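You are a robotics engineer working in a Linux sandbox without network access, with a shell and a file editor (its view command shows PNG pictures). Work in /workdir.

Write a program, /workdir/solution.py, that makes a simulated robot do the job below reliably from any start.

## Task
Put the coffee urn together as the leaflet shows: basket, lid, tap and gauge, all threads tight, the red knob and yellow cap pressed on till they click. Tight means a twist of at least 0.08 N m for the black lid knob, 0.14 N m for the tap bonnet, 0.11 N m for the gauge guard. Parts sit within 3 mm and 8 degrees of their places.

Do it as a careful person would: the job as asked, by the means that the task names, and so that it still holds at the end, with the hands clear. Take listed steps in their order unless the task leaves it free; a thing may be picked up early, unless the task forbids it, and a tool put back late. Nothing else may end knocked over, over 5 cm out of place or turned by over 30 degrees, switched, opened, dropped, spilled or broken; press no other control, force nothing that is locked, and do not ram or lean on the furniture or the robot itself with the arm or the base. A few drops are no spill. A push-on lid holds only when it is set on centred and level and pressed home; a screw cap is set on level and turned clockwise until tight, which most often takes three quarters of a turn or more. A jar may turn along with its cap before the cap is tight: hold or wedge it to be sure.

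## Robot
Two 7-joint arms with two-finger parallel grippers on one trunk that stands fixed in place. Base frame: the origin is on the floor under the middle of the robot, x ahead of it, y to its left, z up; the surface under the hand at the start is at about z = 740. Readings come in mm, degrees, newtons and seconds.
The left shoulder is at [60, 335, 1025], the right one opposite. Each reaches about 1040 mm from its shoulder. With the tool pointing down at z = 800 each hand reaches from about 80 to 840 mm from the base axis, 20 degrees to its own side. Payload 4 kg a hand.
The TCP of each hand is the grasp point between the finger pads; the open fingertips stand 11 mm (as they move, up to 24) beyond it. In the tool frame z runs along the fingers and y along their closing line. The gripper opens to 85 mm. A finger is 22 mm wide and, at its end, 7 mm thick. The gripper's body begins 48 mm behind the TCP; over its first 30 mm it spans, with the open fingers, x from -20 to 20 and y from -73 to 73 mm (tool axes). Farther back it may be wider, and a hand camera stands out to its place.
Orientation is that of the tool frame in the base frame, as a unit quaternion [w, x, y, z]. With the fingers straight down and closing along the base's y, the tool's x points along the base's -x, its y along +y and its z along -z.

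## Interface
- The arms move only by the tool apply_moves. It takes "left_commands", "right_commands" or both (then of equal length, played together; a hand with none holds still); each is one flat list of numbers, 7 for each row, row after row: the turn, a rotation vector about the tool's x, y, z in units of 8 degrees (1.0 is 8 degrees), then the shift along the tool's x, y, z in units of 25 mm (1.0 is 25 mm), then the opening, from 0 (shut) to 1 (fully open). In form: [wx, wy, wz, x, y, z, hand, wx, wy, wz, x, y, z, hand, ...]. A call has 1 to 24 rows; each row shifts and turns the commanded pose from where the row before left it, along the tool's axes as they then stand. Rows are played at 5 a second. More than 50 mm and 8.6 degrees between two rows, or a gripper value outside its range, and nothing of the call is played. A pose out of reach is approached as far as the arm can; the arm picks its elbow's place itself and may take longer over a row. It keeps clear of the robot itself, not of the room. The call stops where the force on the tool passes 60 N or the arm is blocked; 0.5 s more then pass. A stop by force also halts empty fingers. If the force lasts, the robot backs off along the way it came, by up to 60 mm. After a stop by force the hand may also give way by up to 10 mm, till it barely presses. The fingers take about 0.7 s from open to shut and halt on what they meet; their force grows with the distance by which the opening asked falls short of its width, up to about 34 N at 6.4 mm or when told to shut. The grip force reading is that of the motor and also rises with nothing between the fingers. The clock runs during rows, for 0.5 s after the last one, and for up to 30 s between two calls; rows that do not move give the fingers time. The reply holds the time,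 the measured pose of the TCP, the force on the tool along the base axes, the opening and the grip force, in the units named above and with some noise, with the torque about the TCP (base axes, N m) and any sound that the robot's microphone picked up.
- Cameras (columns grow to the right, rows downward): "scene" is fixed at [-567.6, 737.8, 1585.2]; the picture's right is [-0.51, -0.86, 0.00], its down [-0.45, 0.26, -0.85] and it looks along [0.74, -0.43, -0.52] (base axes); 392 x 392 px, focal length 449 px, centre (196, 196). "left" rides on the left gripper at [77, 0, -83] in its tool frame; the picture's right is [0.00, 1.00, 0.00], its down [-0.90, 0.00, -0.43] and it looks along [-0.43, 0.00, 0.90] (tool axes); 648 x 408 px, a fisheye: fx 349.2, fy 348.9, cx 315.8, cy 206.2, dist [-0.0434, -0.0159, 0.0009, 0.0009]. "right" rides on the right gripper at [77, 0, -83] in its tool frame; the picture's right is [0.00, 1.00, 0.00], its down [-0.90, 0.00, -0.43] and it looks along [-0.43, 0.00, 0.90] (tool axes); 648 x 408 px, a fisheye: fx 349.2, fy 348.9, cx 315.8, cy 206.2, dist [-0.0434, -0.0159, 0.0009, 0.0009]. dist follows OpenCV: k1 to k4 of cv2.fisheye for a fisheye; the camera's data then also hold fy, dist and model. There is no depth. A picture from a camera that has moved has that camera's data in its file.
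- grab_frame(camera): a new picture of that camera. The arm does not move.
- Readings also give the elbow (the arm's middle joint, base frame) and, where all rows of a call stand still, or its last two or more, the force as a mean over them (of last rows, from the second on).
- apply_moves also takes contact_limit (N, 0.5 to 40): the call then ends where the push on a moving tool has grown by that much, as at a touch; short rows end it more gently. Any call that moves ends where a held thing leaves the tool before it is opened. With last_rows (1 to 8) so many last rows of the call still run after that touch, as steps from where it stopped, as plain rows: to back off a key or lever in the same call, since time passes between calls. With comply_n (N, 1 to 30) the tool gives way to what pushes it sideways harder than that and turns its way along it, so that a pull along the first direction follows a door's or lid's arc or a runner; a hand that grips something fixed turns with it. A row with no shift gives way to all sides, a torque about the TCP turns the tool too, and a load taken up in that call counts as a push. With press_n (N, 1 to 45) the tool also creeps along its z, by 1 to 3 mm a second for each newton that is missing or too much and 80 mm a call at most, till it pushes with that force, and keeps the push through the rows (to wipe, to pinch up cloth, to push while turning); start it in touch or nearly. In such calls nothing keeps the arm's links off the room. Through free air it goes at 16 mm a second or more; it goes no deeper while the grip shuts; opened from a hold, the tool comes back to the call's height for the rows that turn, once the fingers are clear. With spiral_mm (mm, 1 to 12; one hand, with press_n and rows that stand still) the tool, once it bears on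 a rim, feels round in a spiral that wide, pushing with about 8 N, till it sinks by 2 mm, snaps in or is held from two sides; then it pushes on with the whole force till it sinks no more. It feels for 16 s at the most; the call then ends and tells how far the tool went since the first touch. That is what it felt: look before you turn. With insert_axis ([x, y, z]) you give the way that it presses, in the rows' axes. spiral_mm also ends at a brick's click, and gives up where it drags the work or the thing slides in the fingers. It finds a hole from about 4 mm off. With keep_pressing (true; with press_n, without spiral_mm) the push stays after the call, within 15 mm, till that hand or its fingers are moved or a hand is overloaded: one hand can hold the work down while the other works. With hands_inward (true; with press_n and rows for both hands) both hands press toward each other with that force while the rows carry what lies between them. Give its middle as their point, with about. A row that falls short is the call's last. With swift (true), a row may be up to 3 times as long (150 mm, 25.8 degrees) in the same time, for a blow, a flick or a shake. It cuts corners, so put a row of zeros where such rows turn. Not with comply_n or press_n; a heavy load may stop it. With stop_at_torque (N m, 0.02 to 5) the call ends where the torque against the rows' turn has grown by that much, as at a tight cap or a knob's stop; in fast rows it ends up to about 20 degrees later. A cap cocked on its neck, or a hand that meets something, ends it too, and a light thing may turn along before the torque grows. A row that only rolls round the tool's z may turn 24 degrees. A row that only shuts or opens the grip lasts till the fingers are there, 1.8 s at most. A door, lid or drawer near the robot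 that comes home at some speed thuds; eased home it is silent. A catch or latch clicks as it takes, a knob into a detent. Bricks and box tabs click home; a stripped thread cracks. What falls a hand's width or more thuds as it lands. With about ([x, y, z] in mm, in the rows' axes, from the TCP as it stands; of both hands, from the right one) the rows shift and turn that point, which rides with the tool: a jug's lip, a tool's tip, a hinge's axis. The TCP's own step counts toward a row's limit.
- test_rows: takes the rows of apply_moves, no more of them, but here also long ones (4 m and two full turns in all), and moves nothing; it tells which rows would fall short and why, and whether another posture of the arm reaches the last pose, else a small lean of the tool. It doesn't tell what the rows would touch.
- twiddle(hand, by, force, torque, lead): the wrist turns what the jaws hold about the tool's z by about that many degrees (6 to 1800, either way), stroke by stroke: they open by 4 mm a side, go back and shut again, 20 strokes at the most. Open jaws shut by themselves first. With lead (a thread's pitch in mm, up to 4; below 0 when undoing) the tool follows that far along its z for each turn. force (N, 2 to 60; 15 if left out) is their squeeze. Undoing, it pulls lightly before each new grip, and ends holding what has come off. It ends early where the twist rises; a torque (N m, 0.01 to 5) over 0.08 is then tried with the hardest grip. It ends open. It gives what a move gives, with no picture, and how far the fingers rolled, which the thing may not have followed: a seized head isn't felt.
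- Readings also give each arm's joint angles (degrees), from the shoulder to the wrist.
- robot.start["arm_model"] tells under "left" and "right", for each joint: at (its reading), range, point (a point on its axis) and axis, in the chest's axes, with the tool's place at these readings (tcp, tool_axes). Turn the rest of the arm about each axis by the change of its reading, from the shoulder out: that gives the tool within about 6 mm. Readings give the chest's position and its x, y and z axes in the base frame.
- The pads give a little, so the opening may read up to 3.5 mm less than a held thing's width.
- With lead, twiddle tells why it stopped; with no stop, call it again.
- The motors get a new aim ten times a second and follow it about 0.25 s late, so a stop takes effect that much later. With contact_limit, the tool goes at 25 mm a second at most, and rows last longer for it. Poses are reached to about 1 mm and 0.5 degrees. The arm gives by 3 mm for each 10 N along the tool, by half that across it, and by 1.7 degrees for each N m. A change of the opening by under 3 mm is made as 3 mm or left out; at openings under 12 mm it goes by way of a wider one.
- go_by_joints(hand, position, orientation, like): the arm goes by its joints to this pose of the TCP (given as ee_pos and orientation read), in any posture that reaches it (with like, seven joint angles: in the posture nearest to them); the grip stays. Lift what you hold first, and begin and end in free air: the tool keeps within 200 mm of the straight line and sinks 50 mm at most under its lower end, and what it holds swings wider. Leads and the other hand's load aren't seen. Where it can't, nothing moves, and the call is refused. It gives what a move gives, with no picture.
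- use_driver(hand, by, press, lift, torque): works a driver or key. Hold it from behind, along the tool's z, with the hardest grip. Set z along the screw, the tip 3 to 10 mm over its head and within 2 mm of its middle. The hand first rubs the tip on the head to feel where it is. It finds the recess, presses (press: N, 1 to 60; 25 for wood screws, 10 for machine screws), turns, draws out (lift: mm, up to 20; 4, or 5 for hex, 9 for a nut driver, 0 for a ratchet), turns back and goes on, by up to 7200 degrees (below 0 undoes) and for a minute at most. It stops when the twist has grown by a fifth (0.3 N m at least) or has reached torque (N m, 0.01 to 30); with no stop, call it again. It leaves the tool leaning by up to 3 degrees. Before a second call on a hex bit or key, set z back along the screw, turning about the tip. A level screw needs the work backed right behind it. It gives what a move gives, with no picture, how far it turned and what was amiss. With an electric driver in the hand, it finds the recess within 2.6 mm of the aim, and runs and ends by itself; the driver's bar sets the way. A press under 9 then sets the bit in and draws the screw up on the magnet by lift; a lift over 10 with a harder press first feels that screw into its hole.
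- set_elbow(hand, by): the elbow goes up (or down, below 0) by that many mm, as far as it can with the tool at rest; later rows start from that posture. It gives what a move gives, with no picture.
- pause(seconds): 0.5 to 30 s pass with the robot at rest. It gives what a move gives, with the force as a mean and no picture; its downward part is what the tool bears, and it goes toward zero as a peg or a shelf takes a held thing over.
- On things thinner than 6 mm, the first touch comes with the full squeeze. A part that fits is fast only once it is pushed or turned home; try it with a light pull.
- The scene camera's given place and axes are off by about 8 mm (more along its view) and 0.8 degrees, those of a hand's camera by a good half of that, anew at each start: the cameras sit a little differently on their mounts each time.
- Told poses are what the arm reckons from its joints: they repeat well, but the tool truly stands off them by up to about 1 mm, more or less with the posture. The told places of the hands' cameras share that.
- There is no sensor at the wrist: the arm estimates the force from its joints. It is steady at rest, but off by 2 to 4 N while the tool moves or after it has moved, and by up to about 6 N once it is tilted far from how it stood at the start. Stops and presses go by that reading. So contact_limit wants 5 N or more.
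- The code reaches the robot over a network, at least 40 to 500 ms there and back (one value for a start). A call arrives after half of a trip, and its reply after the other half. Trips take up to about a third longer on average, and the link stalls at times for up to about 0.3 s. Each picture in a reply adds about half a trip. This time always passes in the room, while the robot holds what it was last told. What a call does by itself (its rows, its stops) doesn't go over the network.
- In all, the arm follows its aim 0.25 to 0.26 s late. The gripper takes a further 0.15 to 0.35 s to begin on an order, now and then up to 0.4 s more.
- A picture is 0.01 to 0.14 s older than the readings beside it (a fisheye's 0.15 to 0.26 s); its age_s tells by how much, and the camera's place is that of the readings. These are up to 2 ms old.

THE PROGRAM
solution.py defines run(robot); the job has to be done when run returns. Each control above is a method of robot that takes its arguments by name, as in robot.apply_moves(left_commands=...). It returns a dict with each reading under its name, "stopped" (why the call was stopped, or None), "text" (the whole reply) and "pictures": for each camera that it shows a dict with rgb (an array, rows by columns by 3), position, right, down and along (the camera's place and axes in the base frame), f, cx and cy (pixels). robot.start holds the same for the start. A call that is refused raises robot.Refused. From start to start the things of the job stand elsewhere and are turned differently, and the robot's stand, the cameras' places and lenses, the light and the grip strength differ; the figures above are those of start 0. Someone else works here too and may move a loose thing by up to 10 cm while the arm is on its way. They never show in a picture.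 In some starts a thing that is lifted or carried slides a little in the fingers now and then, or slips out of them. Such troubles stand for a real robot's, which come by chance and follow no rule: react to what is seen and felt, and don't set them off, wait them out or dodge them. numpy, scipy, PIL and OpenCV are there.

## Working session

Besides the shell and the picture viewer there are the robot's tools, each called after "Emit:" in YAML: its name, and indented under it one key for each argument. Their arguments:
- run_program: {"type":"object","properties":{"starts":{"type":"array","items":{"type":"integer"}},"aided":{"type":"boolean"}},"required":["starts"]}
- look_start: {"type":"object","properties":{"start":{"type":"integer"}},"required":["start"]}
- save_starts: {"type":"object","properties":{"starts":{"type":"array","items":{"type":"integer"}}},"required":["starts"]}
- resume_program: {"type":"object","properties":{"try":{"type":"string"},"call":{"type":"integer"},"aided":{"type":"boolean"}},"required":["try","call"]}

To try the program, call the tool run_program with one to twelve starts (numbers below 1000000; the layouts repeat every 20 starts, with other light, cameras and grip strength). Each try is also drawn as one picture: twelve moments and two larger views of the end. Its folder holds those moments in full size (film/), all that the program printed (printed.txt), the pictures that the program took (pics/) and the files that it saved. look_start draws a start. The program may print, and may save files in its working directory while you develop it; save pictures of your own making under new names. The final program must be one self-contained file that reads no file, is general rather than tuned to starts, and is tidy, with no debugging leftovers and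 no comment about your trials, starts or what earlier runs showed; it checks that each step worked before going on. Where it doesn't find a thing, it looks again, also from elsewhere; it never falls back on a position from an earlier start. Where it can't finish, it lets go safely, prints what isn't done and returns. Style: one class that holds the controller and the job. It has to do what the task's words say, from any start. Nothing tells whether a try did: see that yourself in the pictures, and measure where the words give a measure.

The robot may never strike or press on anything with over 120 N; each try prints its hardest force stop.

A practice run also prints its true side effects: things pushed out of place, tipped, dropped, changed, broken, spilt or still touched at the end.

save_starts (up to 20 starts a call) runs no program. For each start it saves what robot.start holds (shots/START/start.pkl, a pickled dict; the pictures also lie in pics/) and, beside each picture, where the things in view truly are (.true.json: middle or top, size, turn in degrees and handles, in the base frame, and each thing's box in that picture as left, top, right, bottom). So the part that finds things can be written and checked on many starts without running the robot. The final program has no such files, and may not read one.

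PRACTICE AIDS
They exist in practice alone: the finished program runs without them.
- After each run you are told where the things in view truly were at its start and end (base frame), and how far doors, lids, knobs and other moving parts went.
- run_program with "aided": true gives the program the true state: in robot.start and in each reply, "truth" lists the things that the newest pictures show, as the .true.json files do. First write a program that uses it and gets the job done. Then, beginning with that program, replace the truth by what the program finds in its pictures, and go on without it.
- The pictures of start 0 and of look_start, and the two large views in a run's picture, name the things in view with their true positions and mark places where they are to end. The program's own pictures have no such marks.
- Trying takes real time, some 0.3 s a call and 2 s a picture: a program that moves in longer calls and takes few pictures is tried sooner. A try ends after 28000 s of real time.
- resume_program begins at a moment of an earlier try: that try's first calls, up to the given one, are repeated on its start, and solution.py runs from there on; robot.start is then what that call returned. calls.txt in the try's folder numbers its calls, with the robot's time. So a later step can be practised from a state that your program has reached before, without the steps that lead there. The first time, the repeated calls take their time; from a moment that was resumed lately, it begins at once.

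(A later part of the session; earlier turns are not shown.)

View /workdir/tmp/scenes.png

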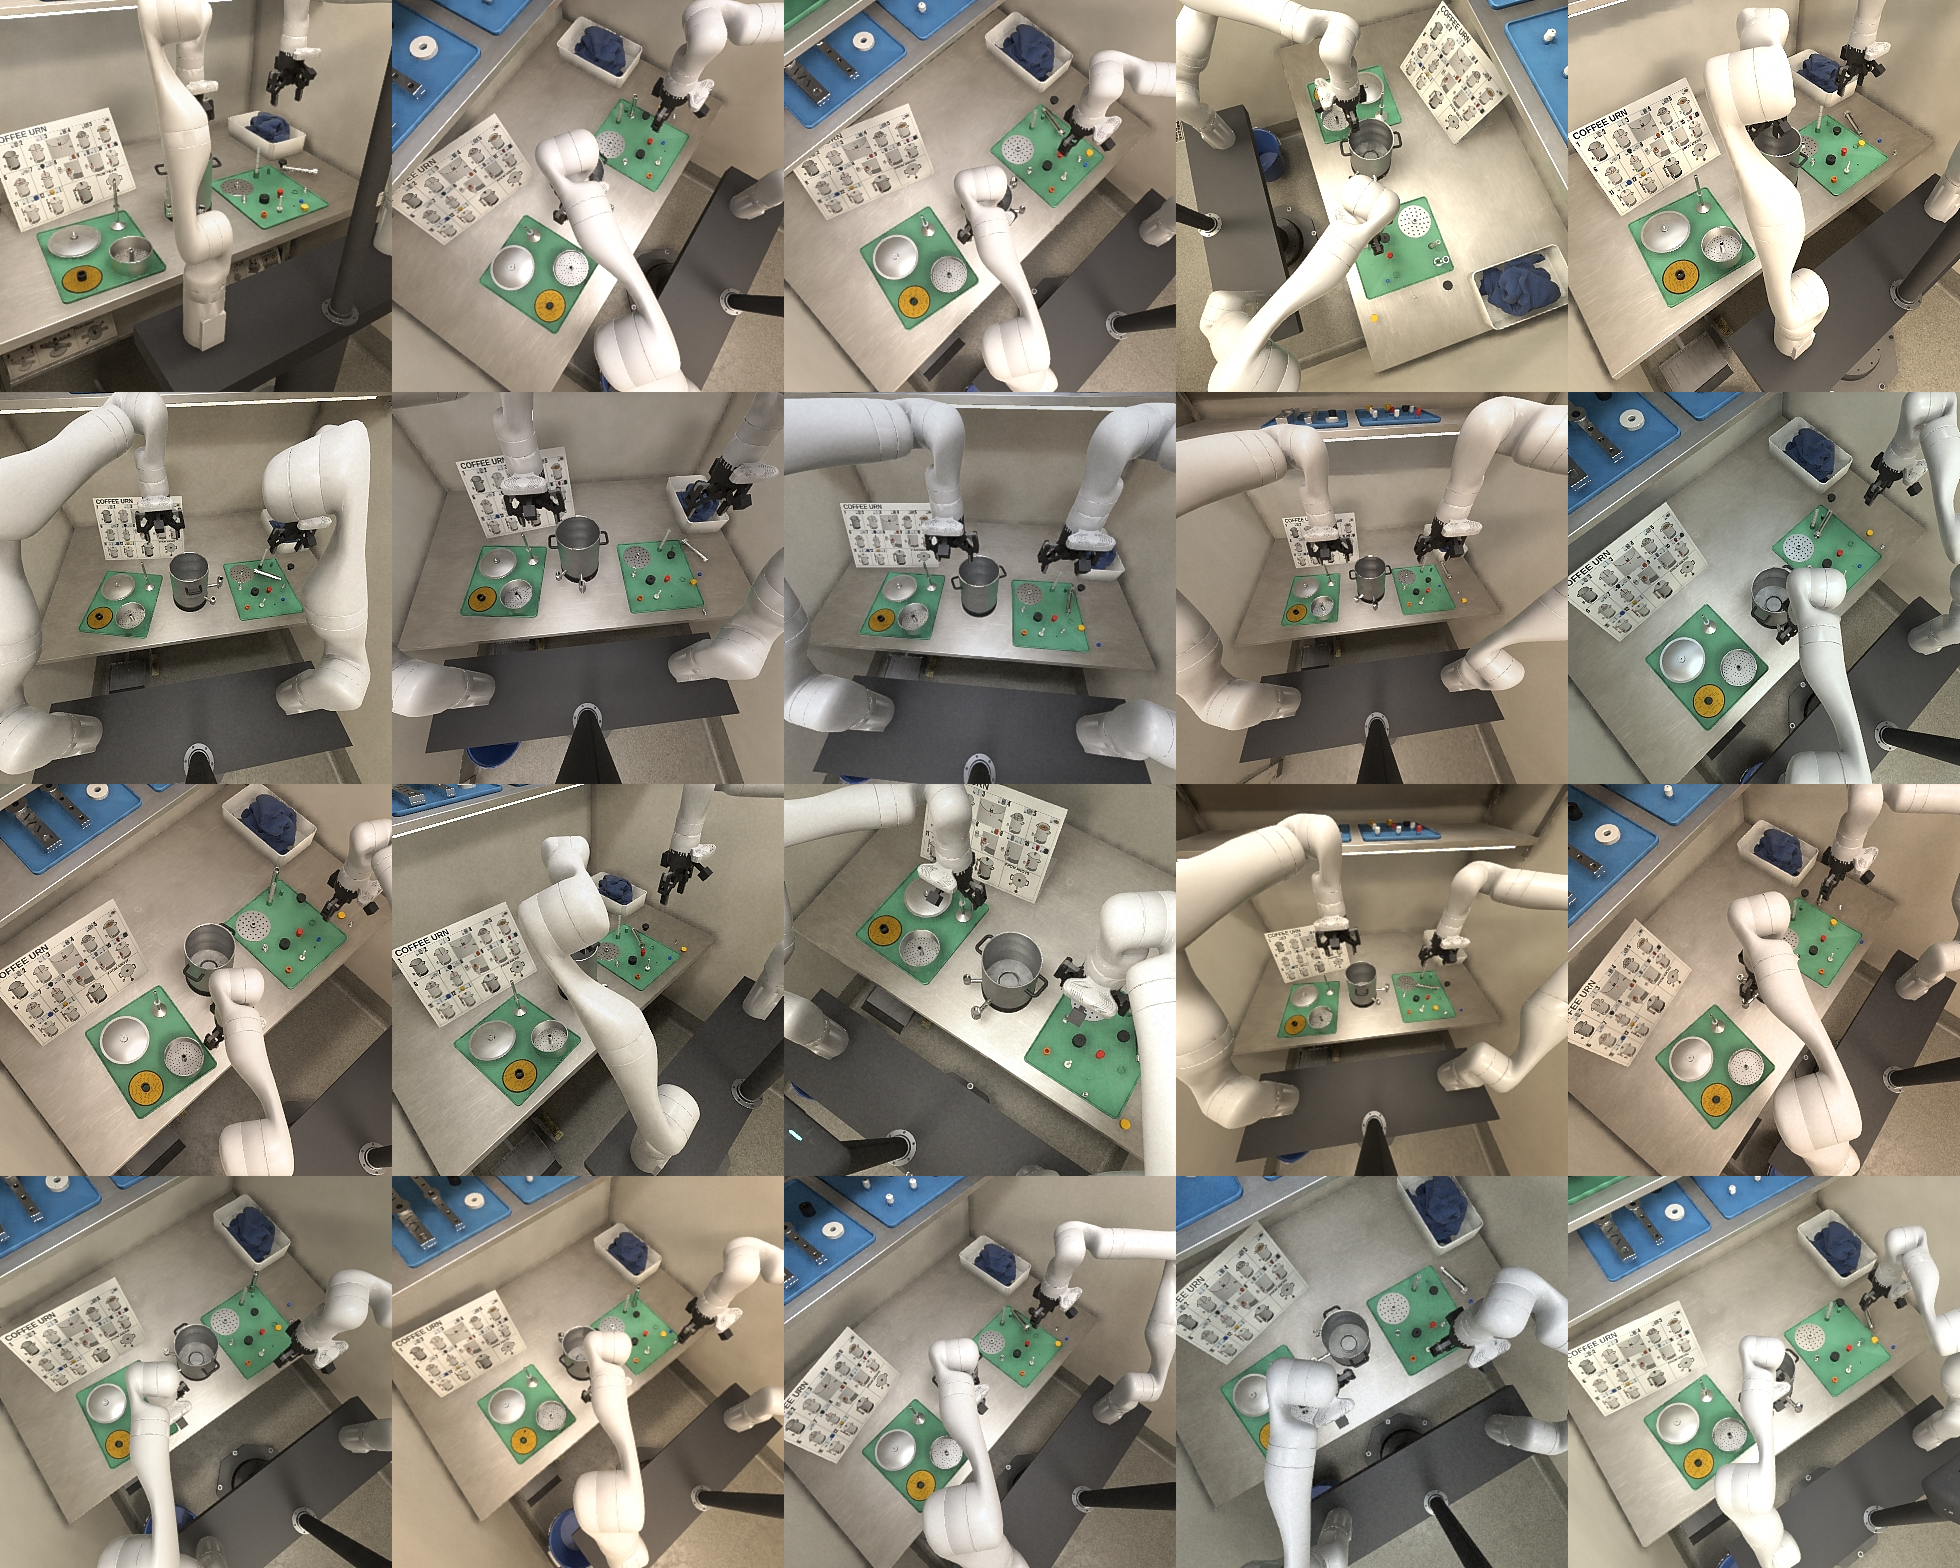

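View /workdir/tmp/lefts.png

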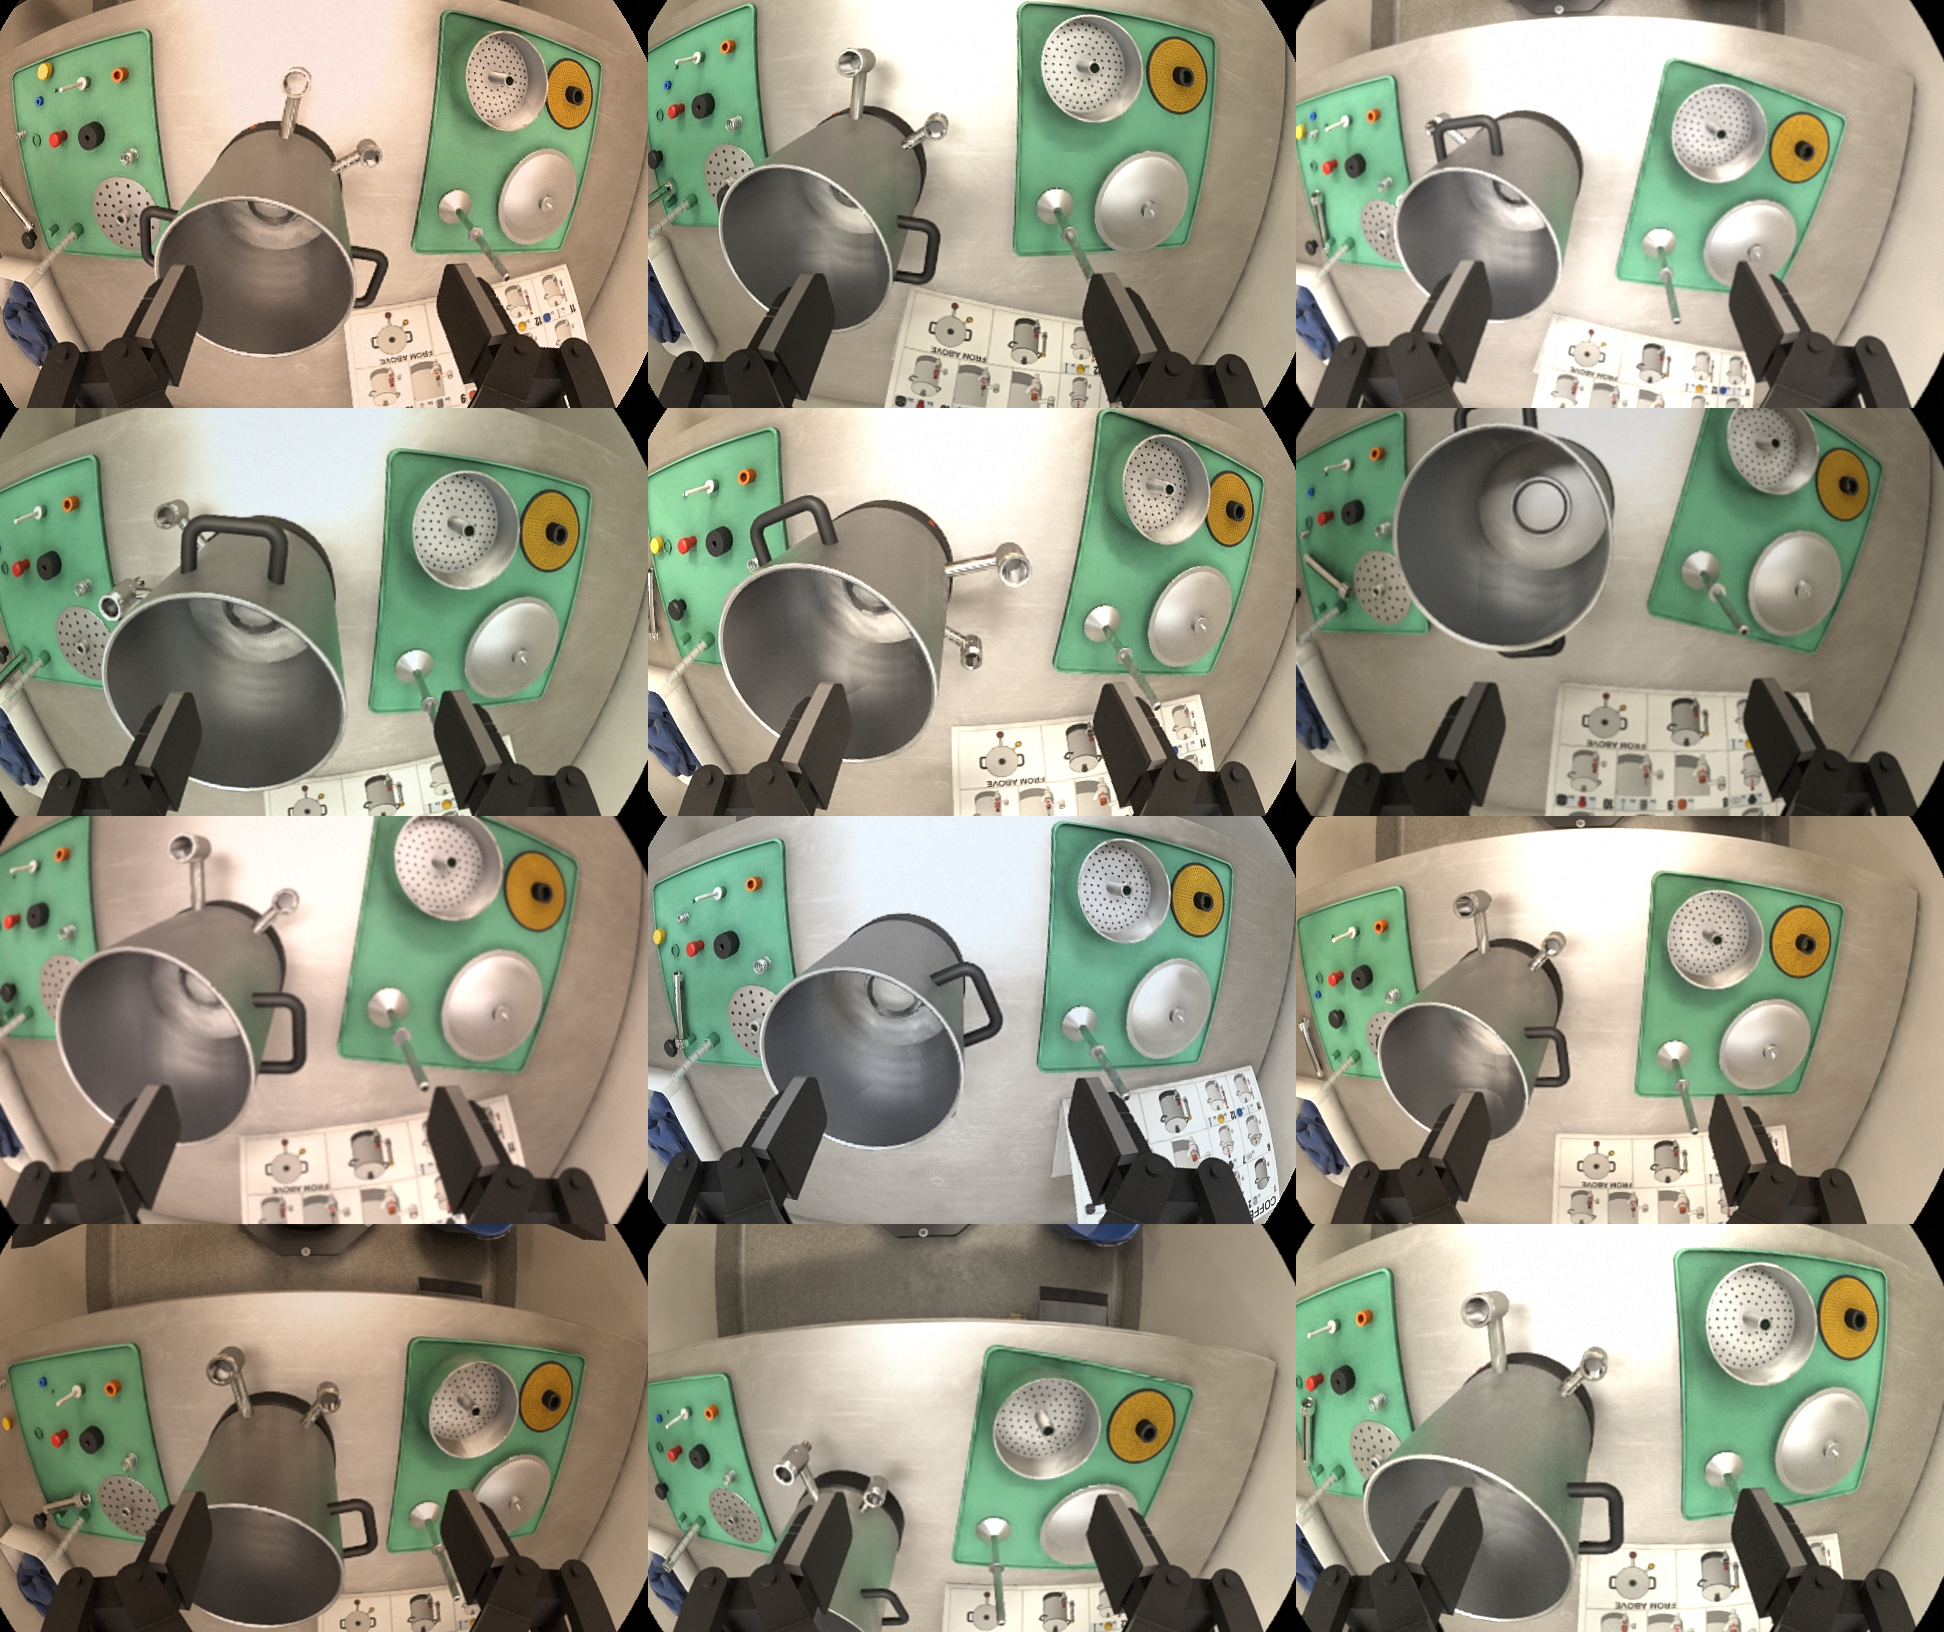

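View /workdir/tmp/rights.png

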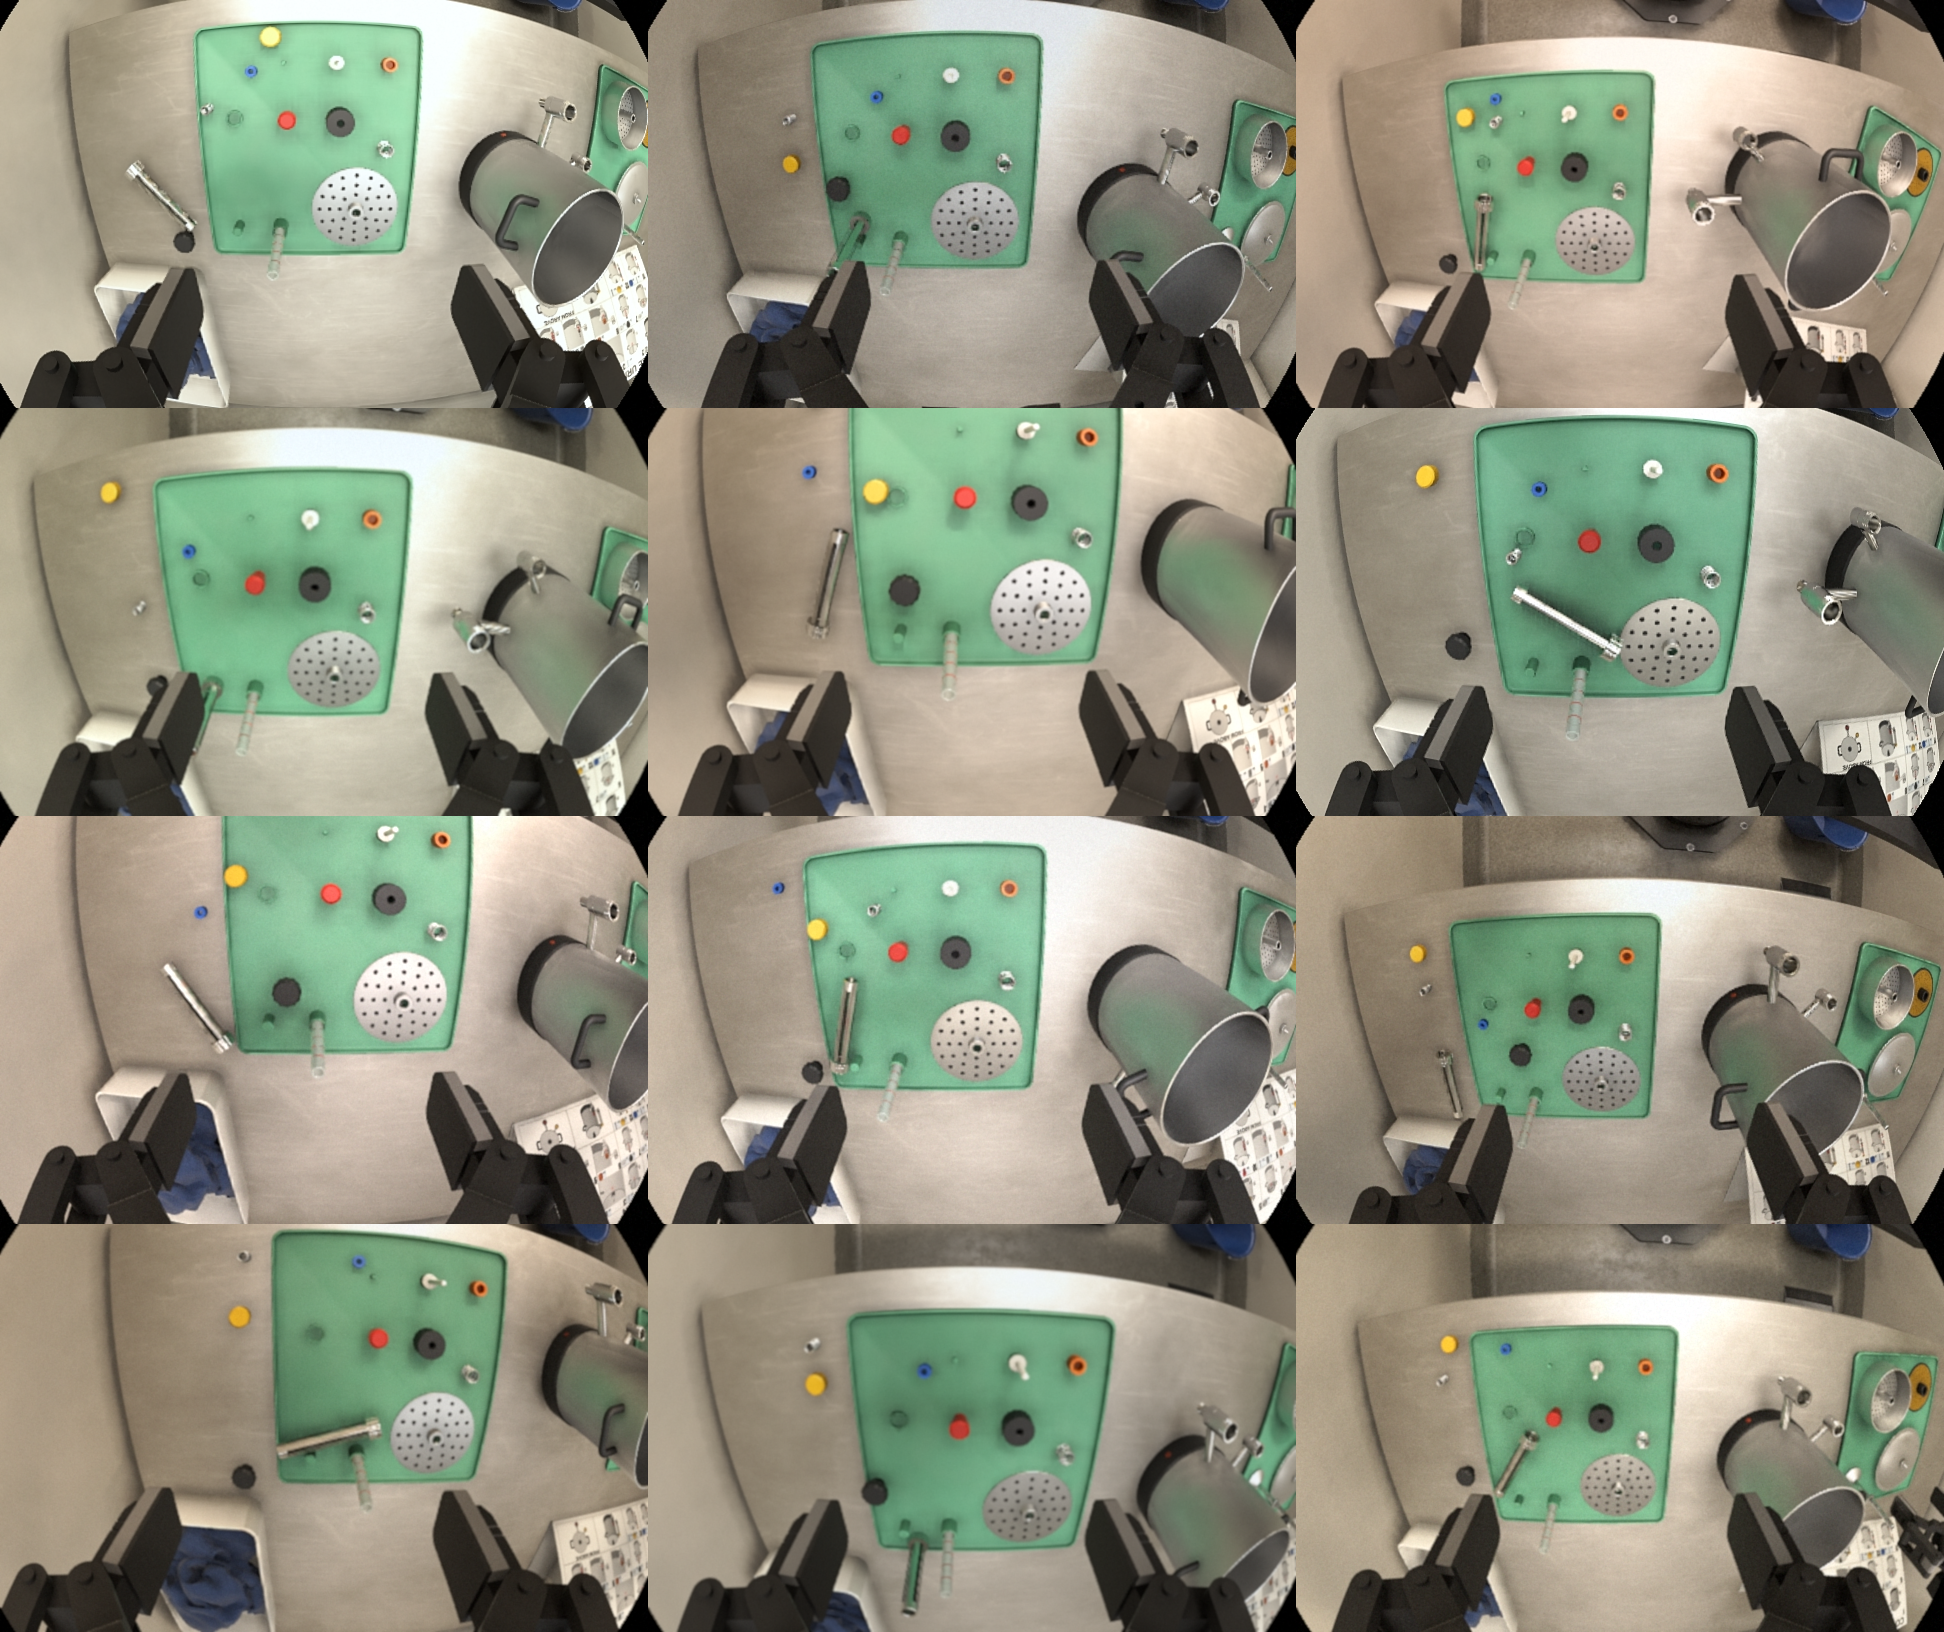

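```bash
cd /workdir; mkdir -p dev; cat > dev/lib.py <<'E'
import numpy as np, cv2, json, time
from scipy.spatial.transform import Rotation as Rot
np.set_printoptions(precision=2,suppress=True,linewidth=160)
DOWN=np.diag([-1.,1.,-1.])
def rz(d): return Rot.from_euler('z',d,degrees=True).as_matrix()
def ry(d): return Rot.from_euler('y',d,degrees=True).as_matrix()
def rx(d): return Rot.from_euler('x',d,degrees=True).as_matrix()
def q2R(q): return Rot.from_quat([q[1],q[2],q[3],q[0]]).as_matrix()
def R2q(R):
    q=Rot.from_matrix(R).as_quat(); return [float(q[3]),float(q[0]),float(q[1]),float(q[2])]
A=lambda *a: np.array(a[0] if len(a)==1 else a,float)
CAM=A(77,0,-83)
class Dev:
    def __init__(s,robot):
        s.r=robot; s.last=dict(robot.start); s.truth={}
        s.grip={h:min(1,s.last[h+'_gripper_width']/85) for h in('left','right')}
        s.up(robot.start)
    def up(s,r):
        for k,v in r.items(): s.last[k]=v
        t=r.get('truth')
        if t:
            for x in (t['things'] if isinstance(t,dict) else t): s.truth[x['name']]=x
        return r
    def P(s,h): return A(s.last[h+'_ee_pos'])
    def R(s,h): return q2R(s.last[h+'_orientation'])
    def st(s,h,tag=''):
        l=s.last
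        print(tag,'t=%.1f'%l['t'],h,s.P(h),'rv',Rot.from_matrix(s.R(h)@DOWN.T).as_rotvec(degrees=True),'F',A(l[h+'_force']),'T',A(l[h+'_torque']),'w',l[h+'_gripper_width'],'ff',l[h+'_finger_force'],'stop',l.get('stopped'),l.get('sound',''))
    def rows(s,h,p,R=None,g=None,step=40,turn=8,hold=0,p0=None,R0=None):
        p0=s.P(h) if p0 is None else p0; R0=s.R(h) if R0 is None else R0
        R=R0 if R is None else R; p=p0 if p is None else A(p)
        if g is not None: s.grip[h]=g
        rv=Rot.from_matrix(R0.T@R).as_rotvec(degrees=True)
        n=int(max(1,np.ceil(np.linalg.norm(p-p0)/step),np.ceil(np.linalg.norm(rv)/turn)))
        out=[]
        for i in range(n):
            Ri=R0@Rot.from_rotvec(rv*i/n,degrees=True).as_matrix()
            out.append([*(rv/n/8),*(Ri.T@(p-p0)/n/25),s.grip[h]])
        out+=[[0]*6+[s.grip[h]]]*hold
        return out
    def play(s,h,rows,**k):
        for i in range(0,len(rows),24):
            r=s.up(s.r.apply_moves(**{h+'_commands':[float(v) for x in rows[i:i+24] for v in x]},**k))
            if r['stopped']: break
        return r
    def go(s,h,p=None,R=None,g=None,step=40,turn=8,hold=0,**k):
        return s.play(h,s.rows(h,p,R,g,step,turn,hold),**k)
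    def cam(s,h,c,R,**k): return s.go(h,A(c)-R@CAM,R,**k)
    def snap(s,h):
        return s.up(s.r.grab_frame(camera=h))['pictures'][h]
E
cat > dev/e1.py <<'E'
def run(robot):
    d=Dev(robot)
    print(robot.start.keys())
    h='left'
    r=d.go(h,[520,200,1100]); print(r['text']); print(r.keys(), r['pictures'].keys())
    for c,pitch,yaw in (([620,200,1090],25,0),([680,100,1060],25,0),([680,200,1060],25,0),([680,300,1060],25,0),([680,300,1000],25,0),([680,200,1000],25,0),([680,110,1000],25,0)):
        d.cam(h,c,rz(yaw)@ry(-pitch)@DOWN,hold=2); d.st(h)
        r=d.snap(h)
    print(d.last['text'])
    print(d.truth)
E
cat > mk.sh <<'E'
#!/bin/bash
cd /workdir; cat dev/lib.py dev/$1.py > solution.py
E
chmod +x mk.sh; ./mk.sh e1
```

```text
(no output)
```

Emit:
run_program:
  starts: [1]
  aided: true

```text
start 1: the program ran to its end; ended at 15 s after 15 calls; force stops 0; side effects: none; picture: runs/003_start1/film.png
truly, at the start (base frame, mm): coffee urn body middle [567.0, -45.0, 847.0], turned -100.0 degrees; pump tube middle [655.0, 190.0, 827.0], turned -89.0 degrees; wide basket spring middle [525.0, -241.0, 756.0], turned -90.0 degrees; coffee basket middle [475.0, 211.0, 769.0], turned -89.0 degrees; mesh filter middle [467.0, 355.0, 756.0], turned -89.0 degrees; water spreader middle [615.0, -276.0, 753.0], turned -90.0 degrees; urn lid middle [650.0, 322.0, 766.0], turned -13.0 degrees; seat cup middle [415.0, -241.0, 754.0], turned -90.0 degrees; tap stem middle [415.0, -306.0, 776.0], turned -90.0 degrees; narrow tap spring middle [459.0, -526.0, 750.0], turned -123.0 degrees; gauge seal middle [439.0, -398.0, 749.0], turned -156.0 degrees; gauge tube middle [640.0, -381.0, 807.0], turned -90.0 degrees; black lid knob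 middle [556.0, -458.0, 759.0], turned 20.0 degrees; tap bonnet middle [490.0, -301.0, 756.0], turned -90.0 degrees; red tap knob middle [485.0, -366.0, 760.0], turned -90.0 degrees; gauge guard middle [613.0, -437.0, 810.0], turned -172.0 degrees
truly, at the end (base frame, mm): coffee urn body middle [567.0, -45.0, 847.0], turned -100.0 degrees; pump tube middle [655.0, 190.0, 827.0], turned -89.0 degrees; wide basket spring middle [525.0, -241.0, 756.0], turned -90.0 degrees; coffee basket middle [475.0, 211.0, 769.0], turned -89.0 degrees; mesh filter middle [467.0, 355.0, 756.0], turned -89.0 degrees; water spreader middle [615.0, -276.0, 753.0], turned -90.0 degrees; urn lid middle [650.0, 322.0, 766.0], turned -13.0 degrees; seat cup middle [415.0, -241.0, 754.0], turned -90.0 degrees; tap stem middle [415.0, -306.0, 776.0], turned -90.0 degrees; narrow tap spring middle [459.0, -526.0, 750.0], turned -123.0 degrees; gauge seal middle [439.0, -398.0, 749.0], turned -156.0 degrees; gauge tube middle [640.0, -381.0, 807.0], turned -90.0 degrees; black lid knob middle [556.0, -458.0, 759.0], turned 20.0 degrees; tap bonnet middle [490.0, -301.0, 756.0], turned -90.0 degrees; red tap knob middle [485.0, -366.0, 760.0], turned -90.0 degrees; gauge guard middle [613.0, -437.0, 810.0], turned -172.0 degrees
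, 'centre': [567.0, -45.0, 847.0], 'size': [217.0, 227.0, 215.0], 'yaw': -100.0, 'tilt': 0, 'foot_top_z': [740.0, 955.0]}, 'pump tube': {'name': 'pump tube', 'centre': [655.0, 190.0, 827.0], 'size': [50.0, 50.0, 165.0], 'yaw': -89.0, 'tilt': 0, 'foot_top_z': [745.0, 910.0]}, 'wide basket spring': {'name': 'wide basket spring', 'centre': [525.0, -241.0, 756.0], 'size': [19.0, 19.0, 22.0], 'yaw': -90.0, 'tilt': 0, 'foot_top_z': [745.0, 767.0]}, 'coffee basket': {'name': 'coffee basket', 'centre': [475.0, 211.0, 769.0], 'size': [120.0, 120.0, 48.0], 'yaw': -89.0, 'tilt': 0, 'foot_top_z': [745.0, 793.0]}, 'mesh filter': {'name': 'mesh filter', 'centre': [467.0, 355.0, 756.0], 'size': [108.0, 108.0, 22.0], 'yaw': -89.0, 'tilt': 0, 'foot_top_z': [745.0, 767.0]}, 'water spreader': {'name': 'water spreader', 'centre': [615.0, -276.0, 753.0], 'size': [122.0, 122.0, 16.0], 'yaw': -90.0, 'tilt': 0, 'foot_top_z': [745.0, 761.0]}, 'urn lid': {'name': 'urn lid', 'centre': [650.0, 322.0, 766.0], 'size': [156.0, 156.0, 43.0], 'yaw': -13.0, 'tilt': 0, 'foot_top_z': [745.0, 788.0]}, 'seat cup': {'name': 'seat cup', 'centre': [415.0, -241.0, 754.0], 'size': [19.0, 19.0, 18.0], 'yaw': -90.0, 'tilt': 0, 'foot_top_z': [745.0, 763.0]}, 'tap stem': {'name': 'tap stem', 'centre': [415.0, -306.0, 776.0], 'size': [18.0, 18.0, 62.0], 'yaw': -90.0, 'tilt': 0, 'foot_top_z': [745.0, 807.0]}, 'narrow tap spring': {'name': 'narrow tap spring', 'centre': [459.0, -526.0, 750.0], 'size': [14.0, 14.0, 20.0], 'yaw': -123.0, 'tilt': 0, 'foot_top_z': [740.0, 760.0]}, 'gauge seal': {'name': 'gauge seal', 'centre': [439.0, -398.0, 749.0], 'size': [15.0, 15.0, 9.0], 'yaw': -156.0, 'tilt': 0, 'foot_top_z': [745.0, 754.0]}, 'gauge tube': {'name': 'gauge tube', 'centre': [640.0, -381.0, 807.0], 'size': [14.0, 14.0,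 124.0], 'yaw': -90.0, 'tilt': 0, 'foot_top_z': [745.0, 869.0]}, 'black lid knob': {'name': 'black lid knob', 'centre': [556.0, -458.0, 759.0], 'size': [34.0, 34.0, 28.0], 'yaw': 20.0, 'tilt': 0, 'foot_top_z': [745.0, 773.0]}, 'tap bonnet': {'name': 'tap bonnet', 'centre': [490.0, -301.0, 756.0], 'size': [36.0, 36.0, 23.0], 'yaw': -90.0, 'tilt': 0, 'foot_top_z': [745.0, 768.0]}, 'red tap knob': {'name': 'red tap knob', 'centre': [485.0, -366.0, 760.0], 'size': [22.0, 22.0, 31.0], 'yaw': -90.0, 'tilt': 0, 'foot_top_z': [745.0, 776.0]}, 'gauge guard': {'name': 'gauge guard', 'centre': [613.0, -437.0, 810.0], 'size': [30.0, 30.0, 131.0], 'yaw': -172.0, 'tilt': 0, 'foot_top_z': [745.0, 876.0]}}
```

```bash
cd /workdir; ls -R runs/003_start1 | head -60; cut -c1-300 runs/003_start1/printed.txt | head -60; cat runs/003_start1/calls.txt | cut -c1-200
```

```text
runs/003_start1:
calls.txt
film
film.png
pics
printed.txt
solution.py

runs/003_start1/film:
00_0s.png
01_0s.png
02_5s.png
03_5s.png
04_5s.png
05_5s.png
06_11s.png
07_11s.png
08_11s.png
09_11s.png
10_15s.png
11_15s.png

runs/003_start1/pics:
000_left.json
000_left.png
000_right.json
000_right.png
000_scene.json
000_scene.png
003_left.json
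003_left.png
006_left.json
006_left.png
008_left.json
008_left.png
010_left.json
010_left.png
013_left.json
013_left.png
015_left.json
015_left.png
017_left.json
017_left.png
dict_keys(['stopped', 'text', 't', 'left_ee_pos', 'left_orientation', 'left_force', 'left_torque', 'left_gripper_width', 'left_finger_force', 'left_joint angles', 'left_elbow', 'right_ee_pos', 'right_orientation', 'right_force', 'right_torque', 'right_gripper_width', 'right_finger_force', 'right_joi
t: 1.4
left_ee_pos: [519.0, 200.5, 1100.1]
left_orientation: [0.001, 0.0, 1.0, -0.002]
left_force: [-2.8, 0.7, -1.8]
left_torque: [-0.11, -0.68, 0.01]
left_gripper_width: 85.0
left_finger_force: 0.0
left_joint angles: [0.9, 24.7, -24.8, 67.3, 10.0, 89.9, 156.3]
left_elbow: [234.0, 333.0, 1408.0]
right_ee_pos: [465.2, -282.5, 1080.8]
right_orientation: [0.001, 0.001, 1.0, 0.001]
right_force: [-0.8, -0.4, -0.4]
right_torque: [0.01, -0.2, 0.05]
right_gripper_width: 85.0
right_finger_force: 0.2
right_joint angles: [-40.8, 34.3, -83.6, 83.2, 34.1, 91.9, 139.7]
right_elbow: [228.8, -490.0, 1376.0]
left joints allow a turn about the tool's z of: [20.0, -360.0]
chest position: [-0.1, 0.1, 1024.7]
chest axes: [[1.0, 0.0, 0.0], [0.0, 1.0, 0.0], [0.0, 0.0, 1.0]]
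dict_keys(['stopped', 'text', 't', 'left_ee_pos', 'left_orientation', 'left_force', 'left_torque', 'left_gripper_width', 'left_finger_force', 'left_joint angles', 'left_elbow', 'right_ee_pos', 'right_orientation', 'right_force', 'right_torque', 'right_gripper_width', 'right_finger_force', 'right_joi
 t=3.6 left [ 725.4  199.7 1046.9] rv [  0.23 -24.82   0.12] F [-3.   3.7  0.2] T [-0.62 -0.75 -0.31] w 85.0 ff 0.1 stop None 
 t=5.5 left [ 784.4   99.3 1017.1] rv [  0.35 -24.96   0.  ] F [-2.3  1.7  0.4] T [-0.26 -0.42 -0.31] w 85.0 ff 0.0 stop None 
 t=7.3 left [ 785.3  200.  1017.4] rv [ -0.35 -24.96  -0.12] F [-0.7  0.6 -0.2] T [-0.07 -0.47 -0.06] w 85.0 ff 0.1 stop None 
 t=9.2 left [ 785.1  300.5 1017.7] rv [ -0.35 -24.96  -0.12] F [-2.2  2.7  0.6] T [-0.29 -0.56 -0.29] w 85.0 ff 0.1 stop None 
 t=10.8 left [785.2 299.9 956.6] rv [  0.46 -25.18  -0.23] F [ 0.2  1.8 -0.4] T [-0.36 -0.42 -0.29] w 85.0 ff 0.0 stop None 
 t=12.6 left [785.  199.8 957.2] rv [  0.   -24.82   0.46] F [-1.2  1.5 -0.7] T [-0.24 -0.36 -0.15] w 85.0 ff 0.1 stop None 
 t=14.4 left [784.8 110.5 957.1] rv [  0.   -25.07   0.  ] F [-2.6  2.6 -0.9] T [-0.38 -0.65 -0.3 ] w 85.0 ff 0.0 stop None 
taken
{'coffee urn body': {'name': 'coffee urn body', 'centre': [567.0, -45.0, 847.0], 'size': [217.0, 227.0, 215.0], 'yaw': -100.0, 'tilt': 0, 'foot_top_z': [740.0, 955.0]}, 'pump tube': {'name': 'pump tube', 'centre': [655.0, 190.0, 827.0], 'size': [50.0, 50.0, 165.0], 'yaw': -89.0, 'tilt': 0, 'foot_top
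1 1.4 s apply_moves
2 3.6 s apply_moves
3 3.8 s grab_frame
4 5.5 s apply_moves
5 5.6 s grab_frame
6 7.3 s apply_moves
7 7.5 s grab_frame
8 9.2 s apply_moves
9 9.3 s grab_frame
10 10.8 s apply_moves
11 10.9 s grab_frame
12 12.6 s apply_moves
13 12.8 s grab_frame
14 14.4 s apply_moves
15 14.6 s grab_frame
```

View /workdir/runs/003_start1/film.png

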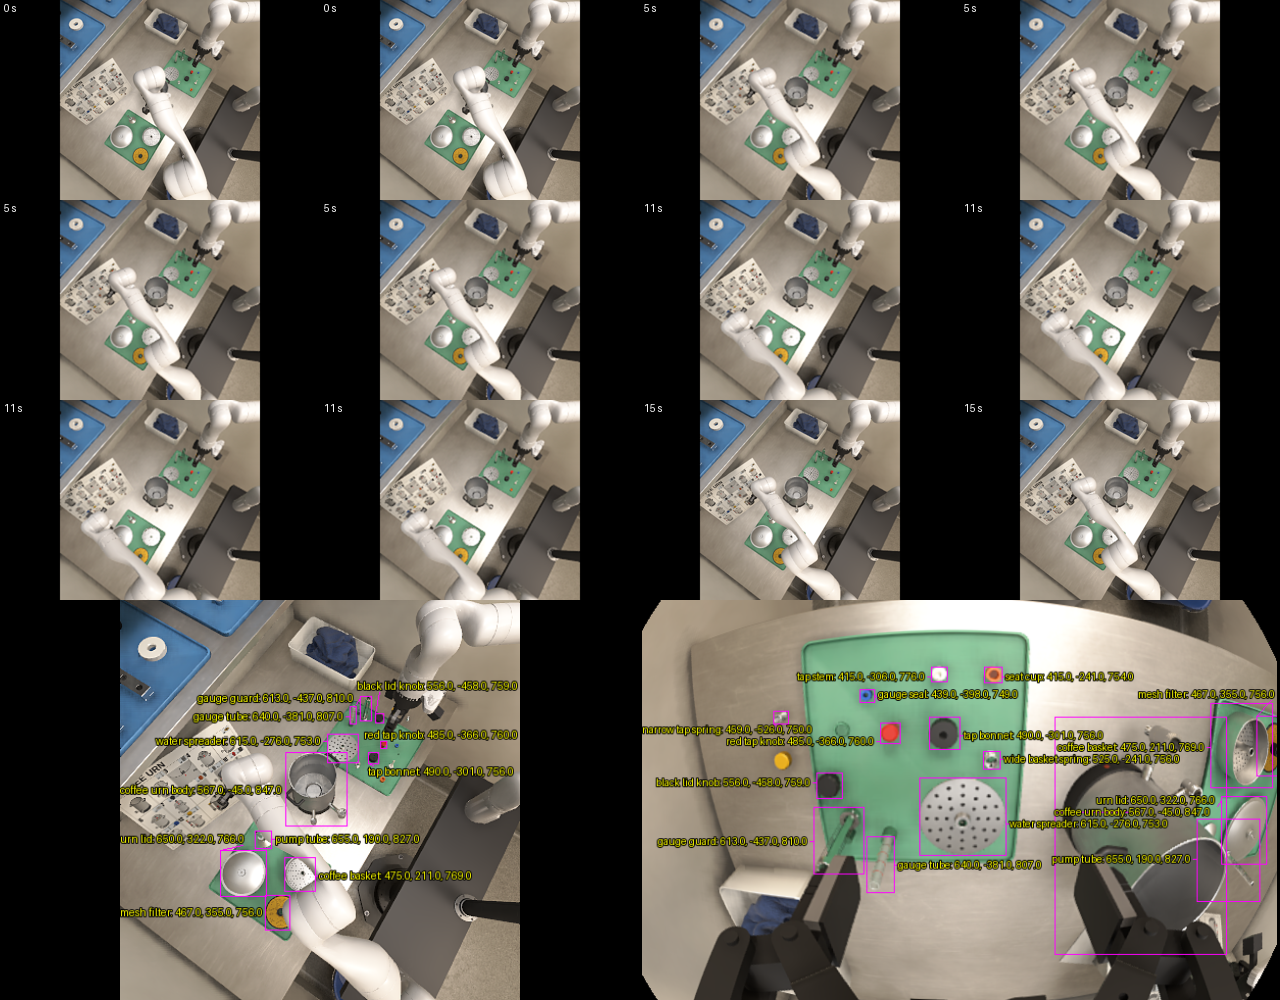

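```bash
cd /workdir; cat > mont.py <<'E'
import sys
from PIL import Image, ImageDraw
# mont.py out cols scale [crop=x0,y0,x1,y1] [rot] files
out,cols,sc=sys.argv[1],int(sys.argv[2]),float(sys.argv[3]); fs=sys.argv[4:]; crop=None; rot=False
while fs[0].startswith('crop=') or fs[0]=='rot':
    if fs[0]=='rot': rot=True
    else: crop=tuple(map(int,fs[0][5:].split(',')))
    fs=fs[1:]
ims=[]
for f in fs:
    im=Image.open(f).convert('RGB')
    if crop: im=im.crop(crop)
    if rot: im=im.rotate(180)
    im=im.resize((int(im.width*sc),int(im.height*sc)),Image.LANCZOS)
    ImageDraw.Draw(im).text((2,2),'/'.join(f.split('/')[-3:]).replace('pics/',''),fill=(255,0,255)); ims.append(im)
w=max(i.width for i in ims);h=max(i.height for i in ims)
W=Image.new('RGB',(w*cols,h*((len(ims)+cols-1)//cols)))
for i,im in enumerate(ims): W.paste(im,((i%cols)*w,(i//cols)*h))
W.save(out)
E
python3 mont.py tmp/a.png 3 1 rot runs/003_start1/pics/0{03,06,08,10,13,15,17}_left.png
```

```text
(no output)
```

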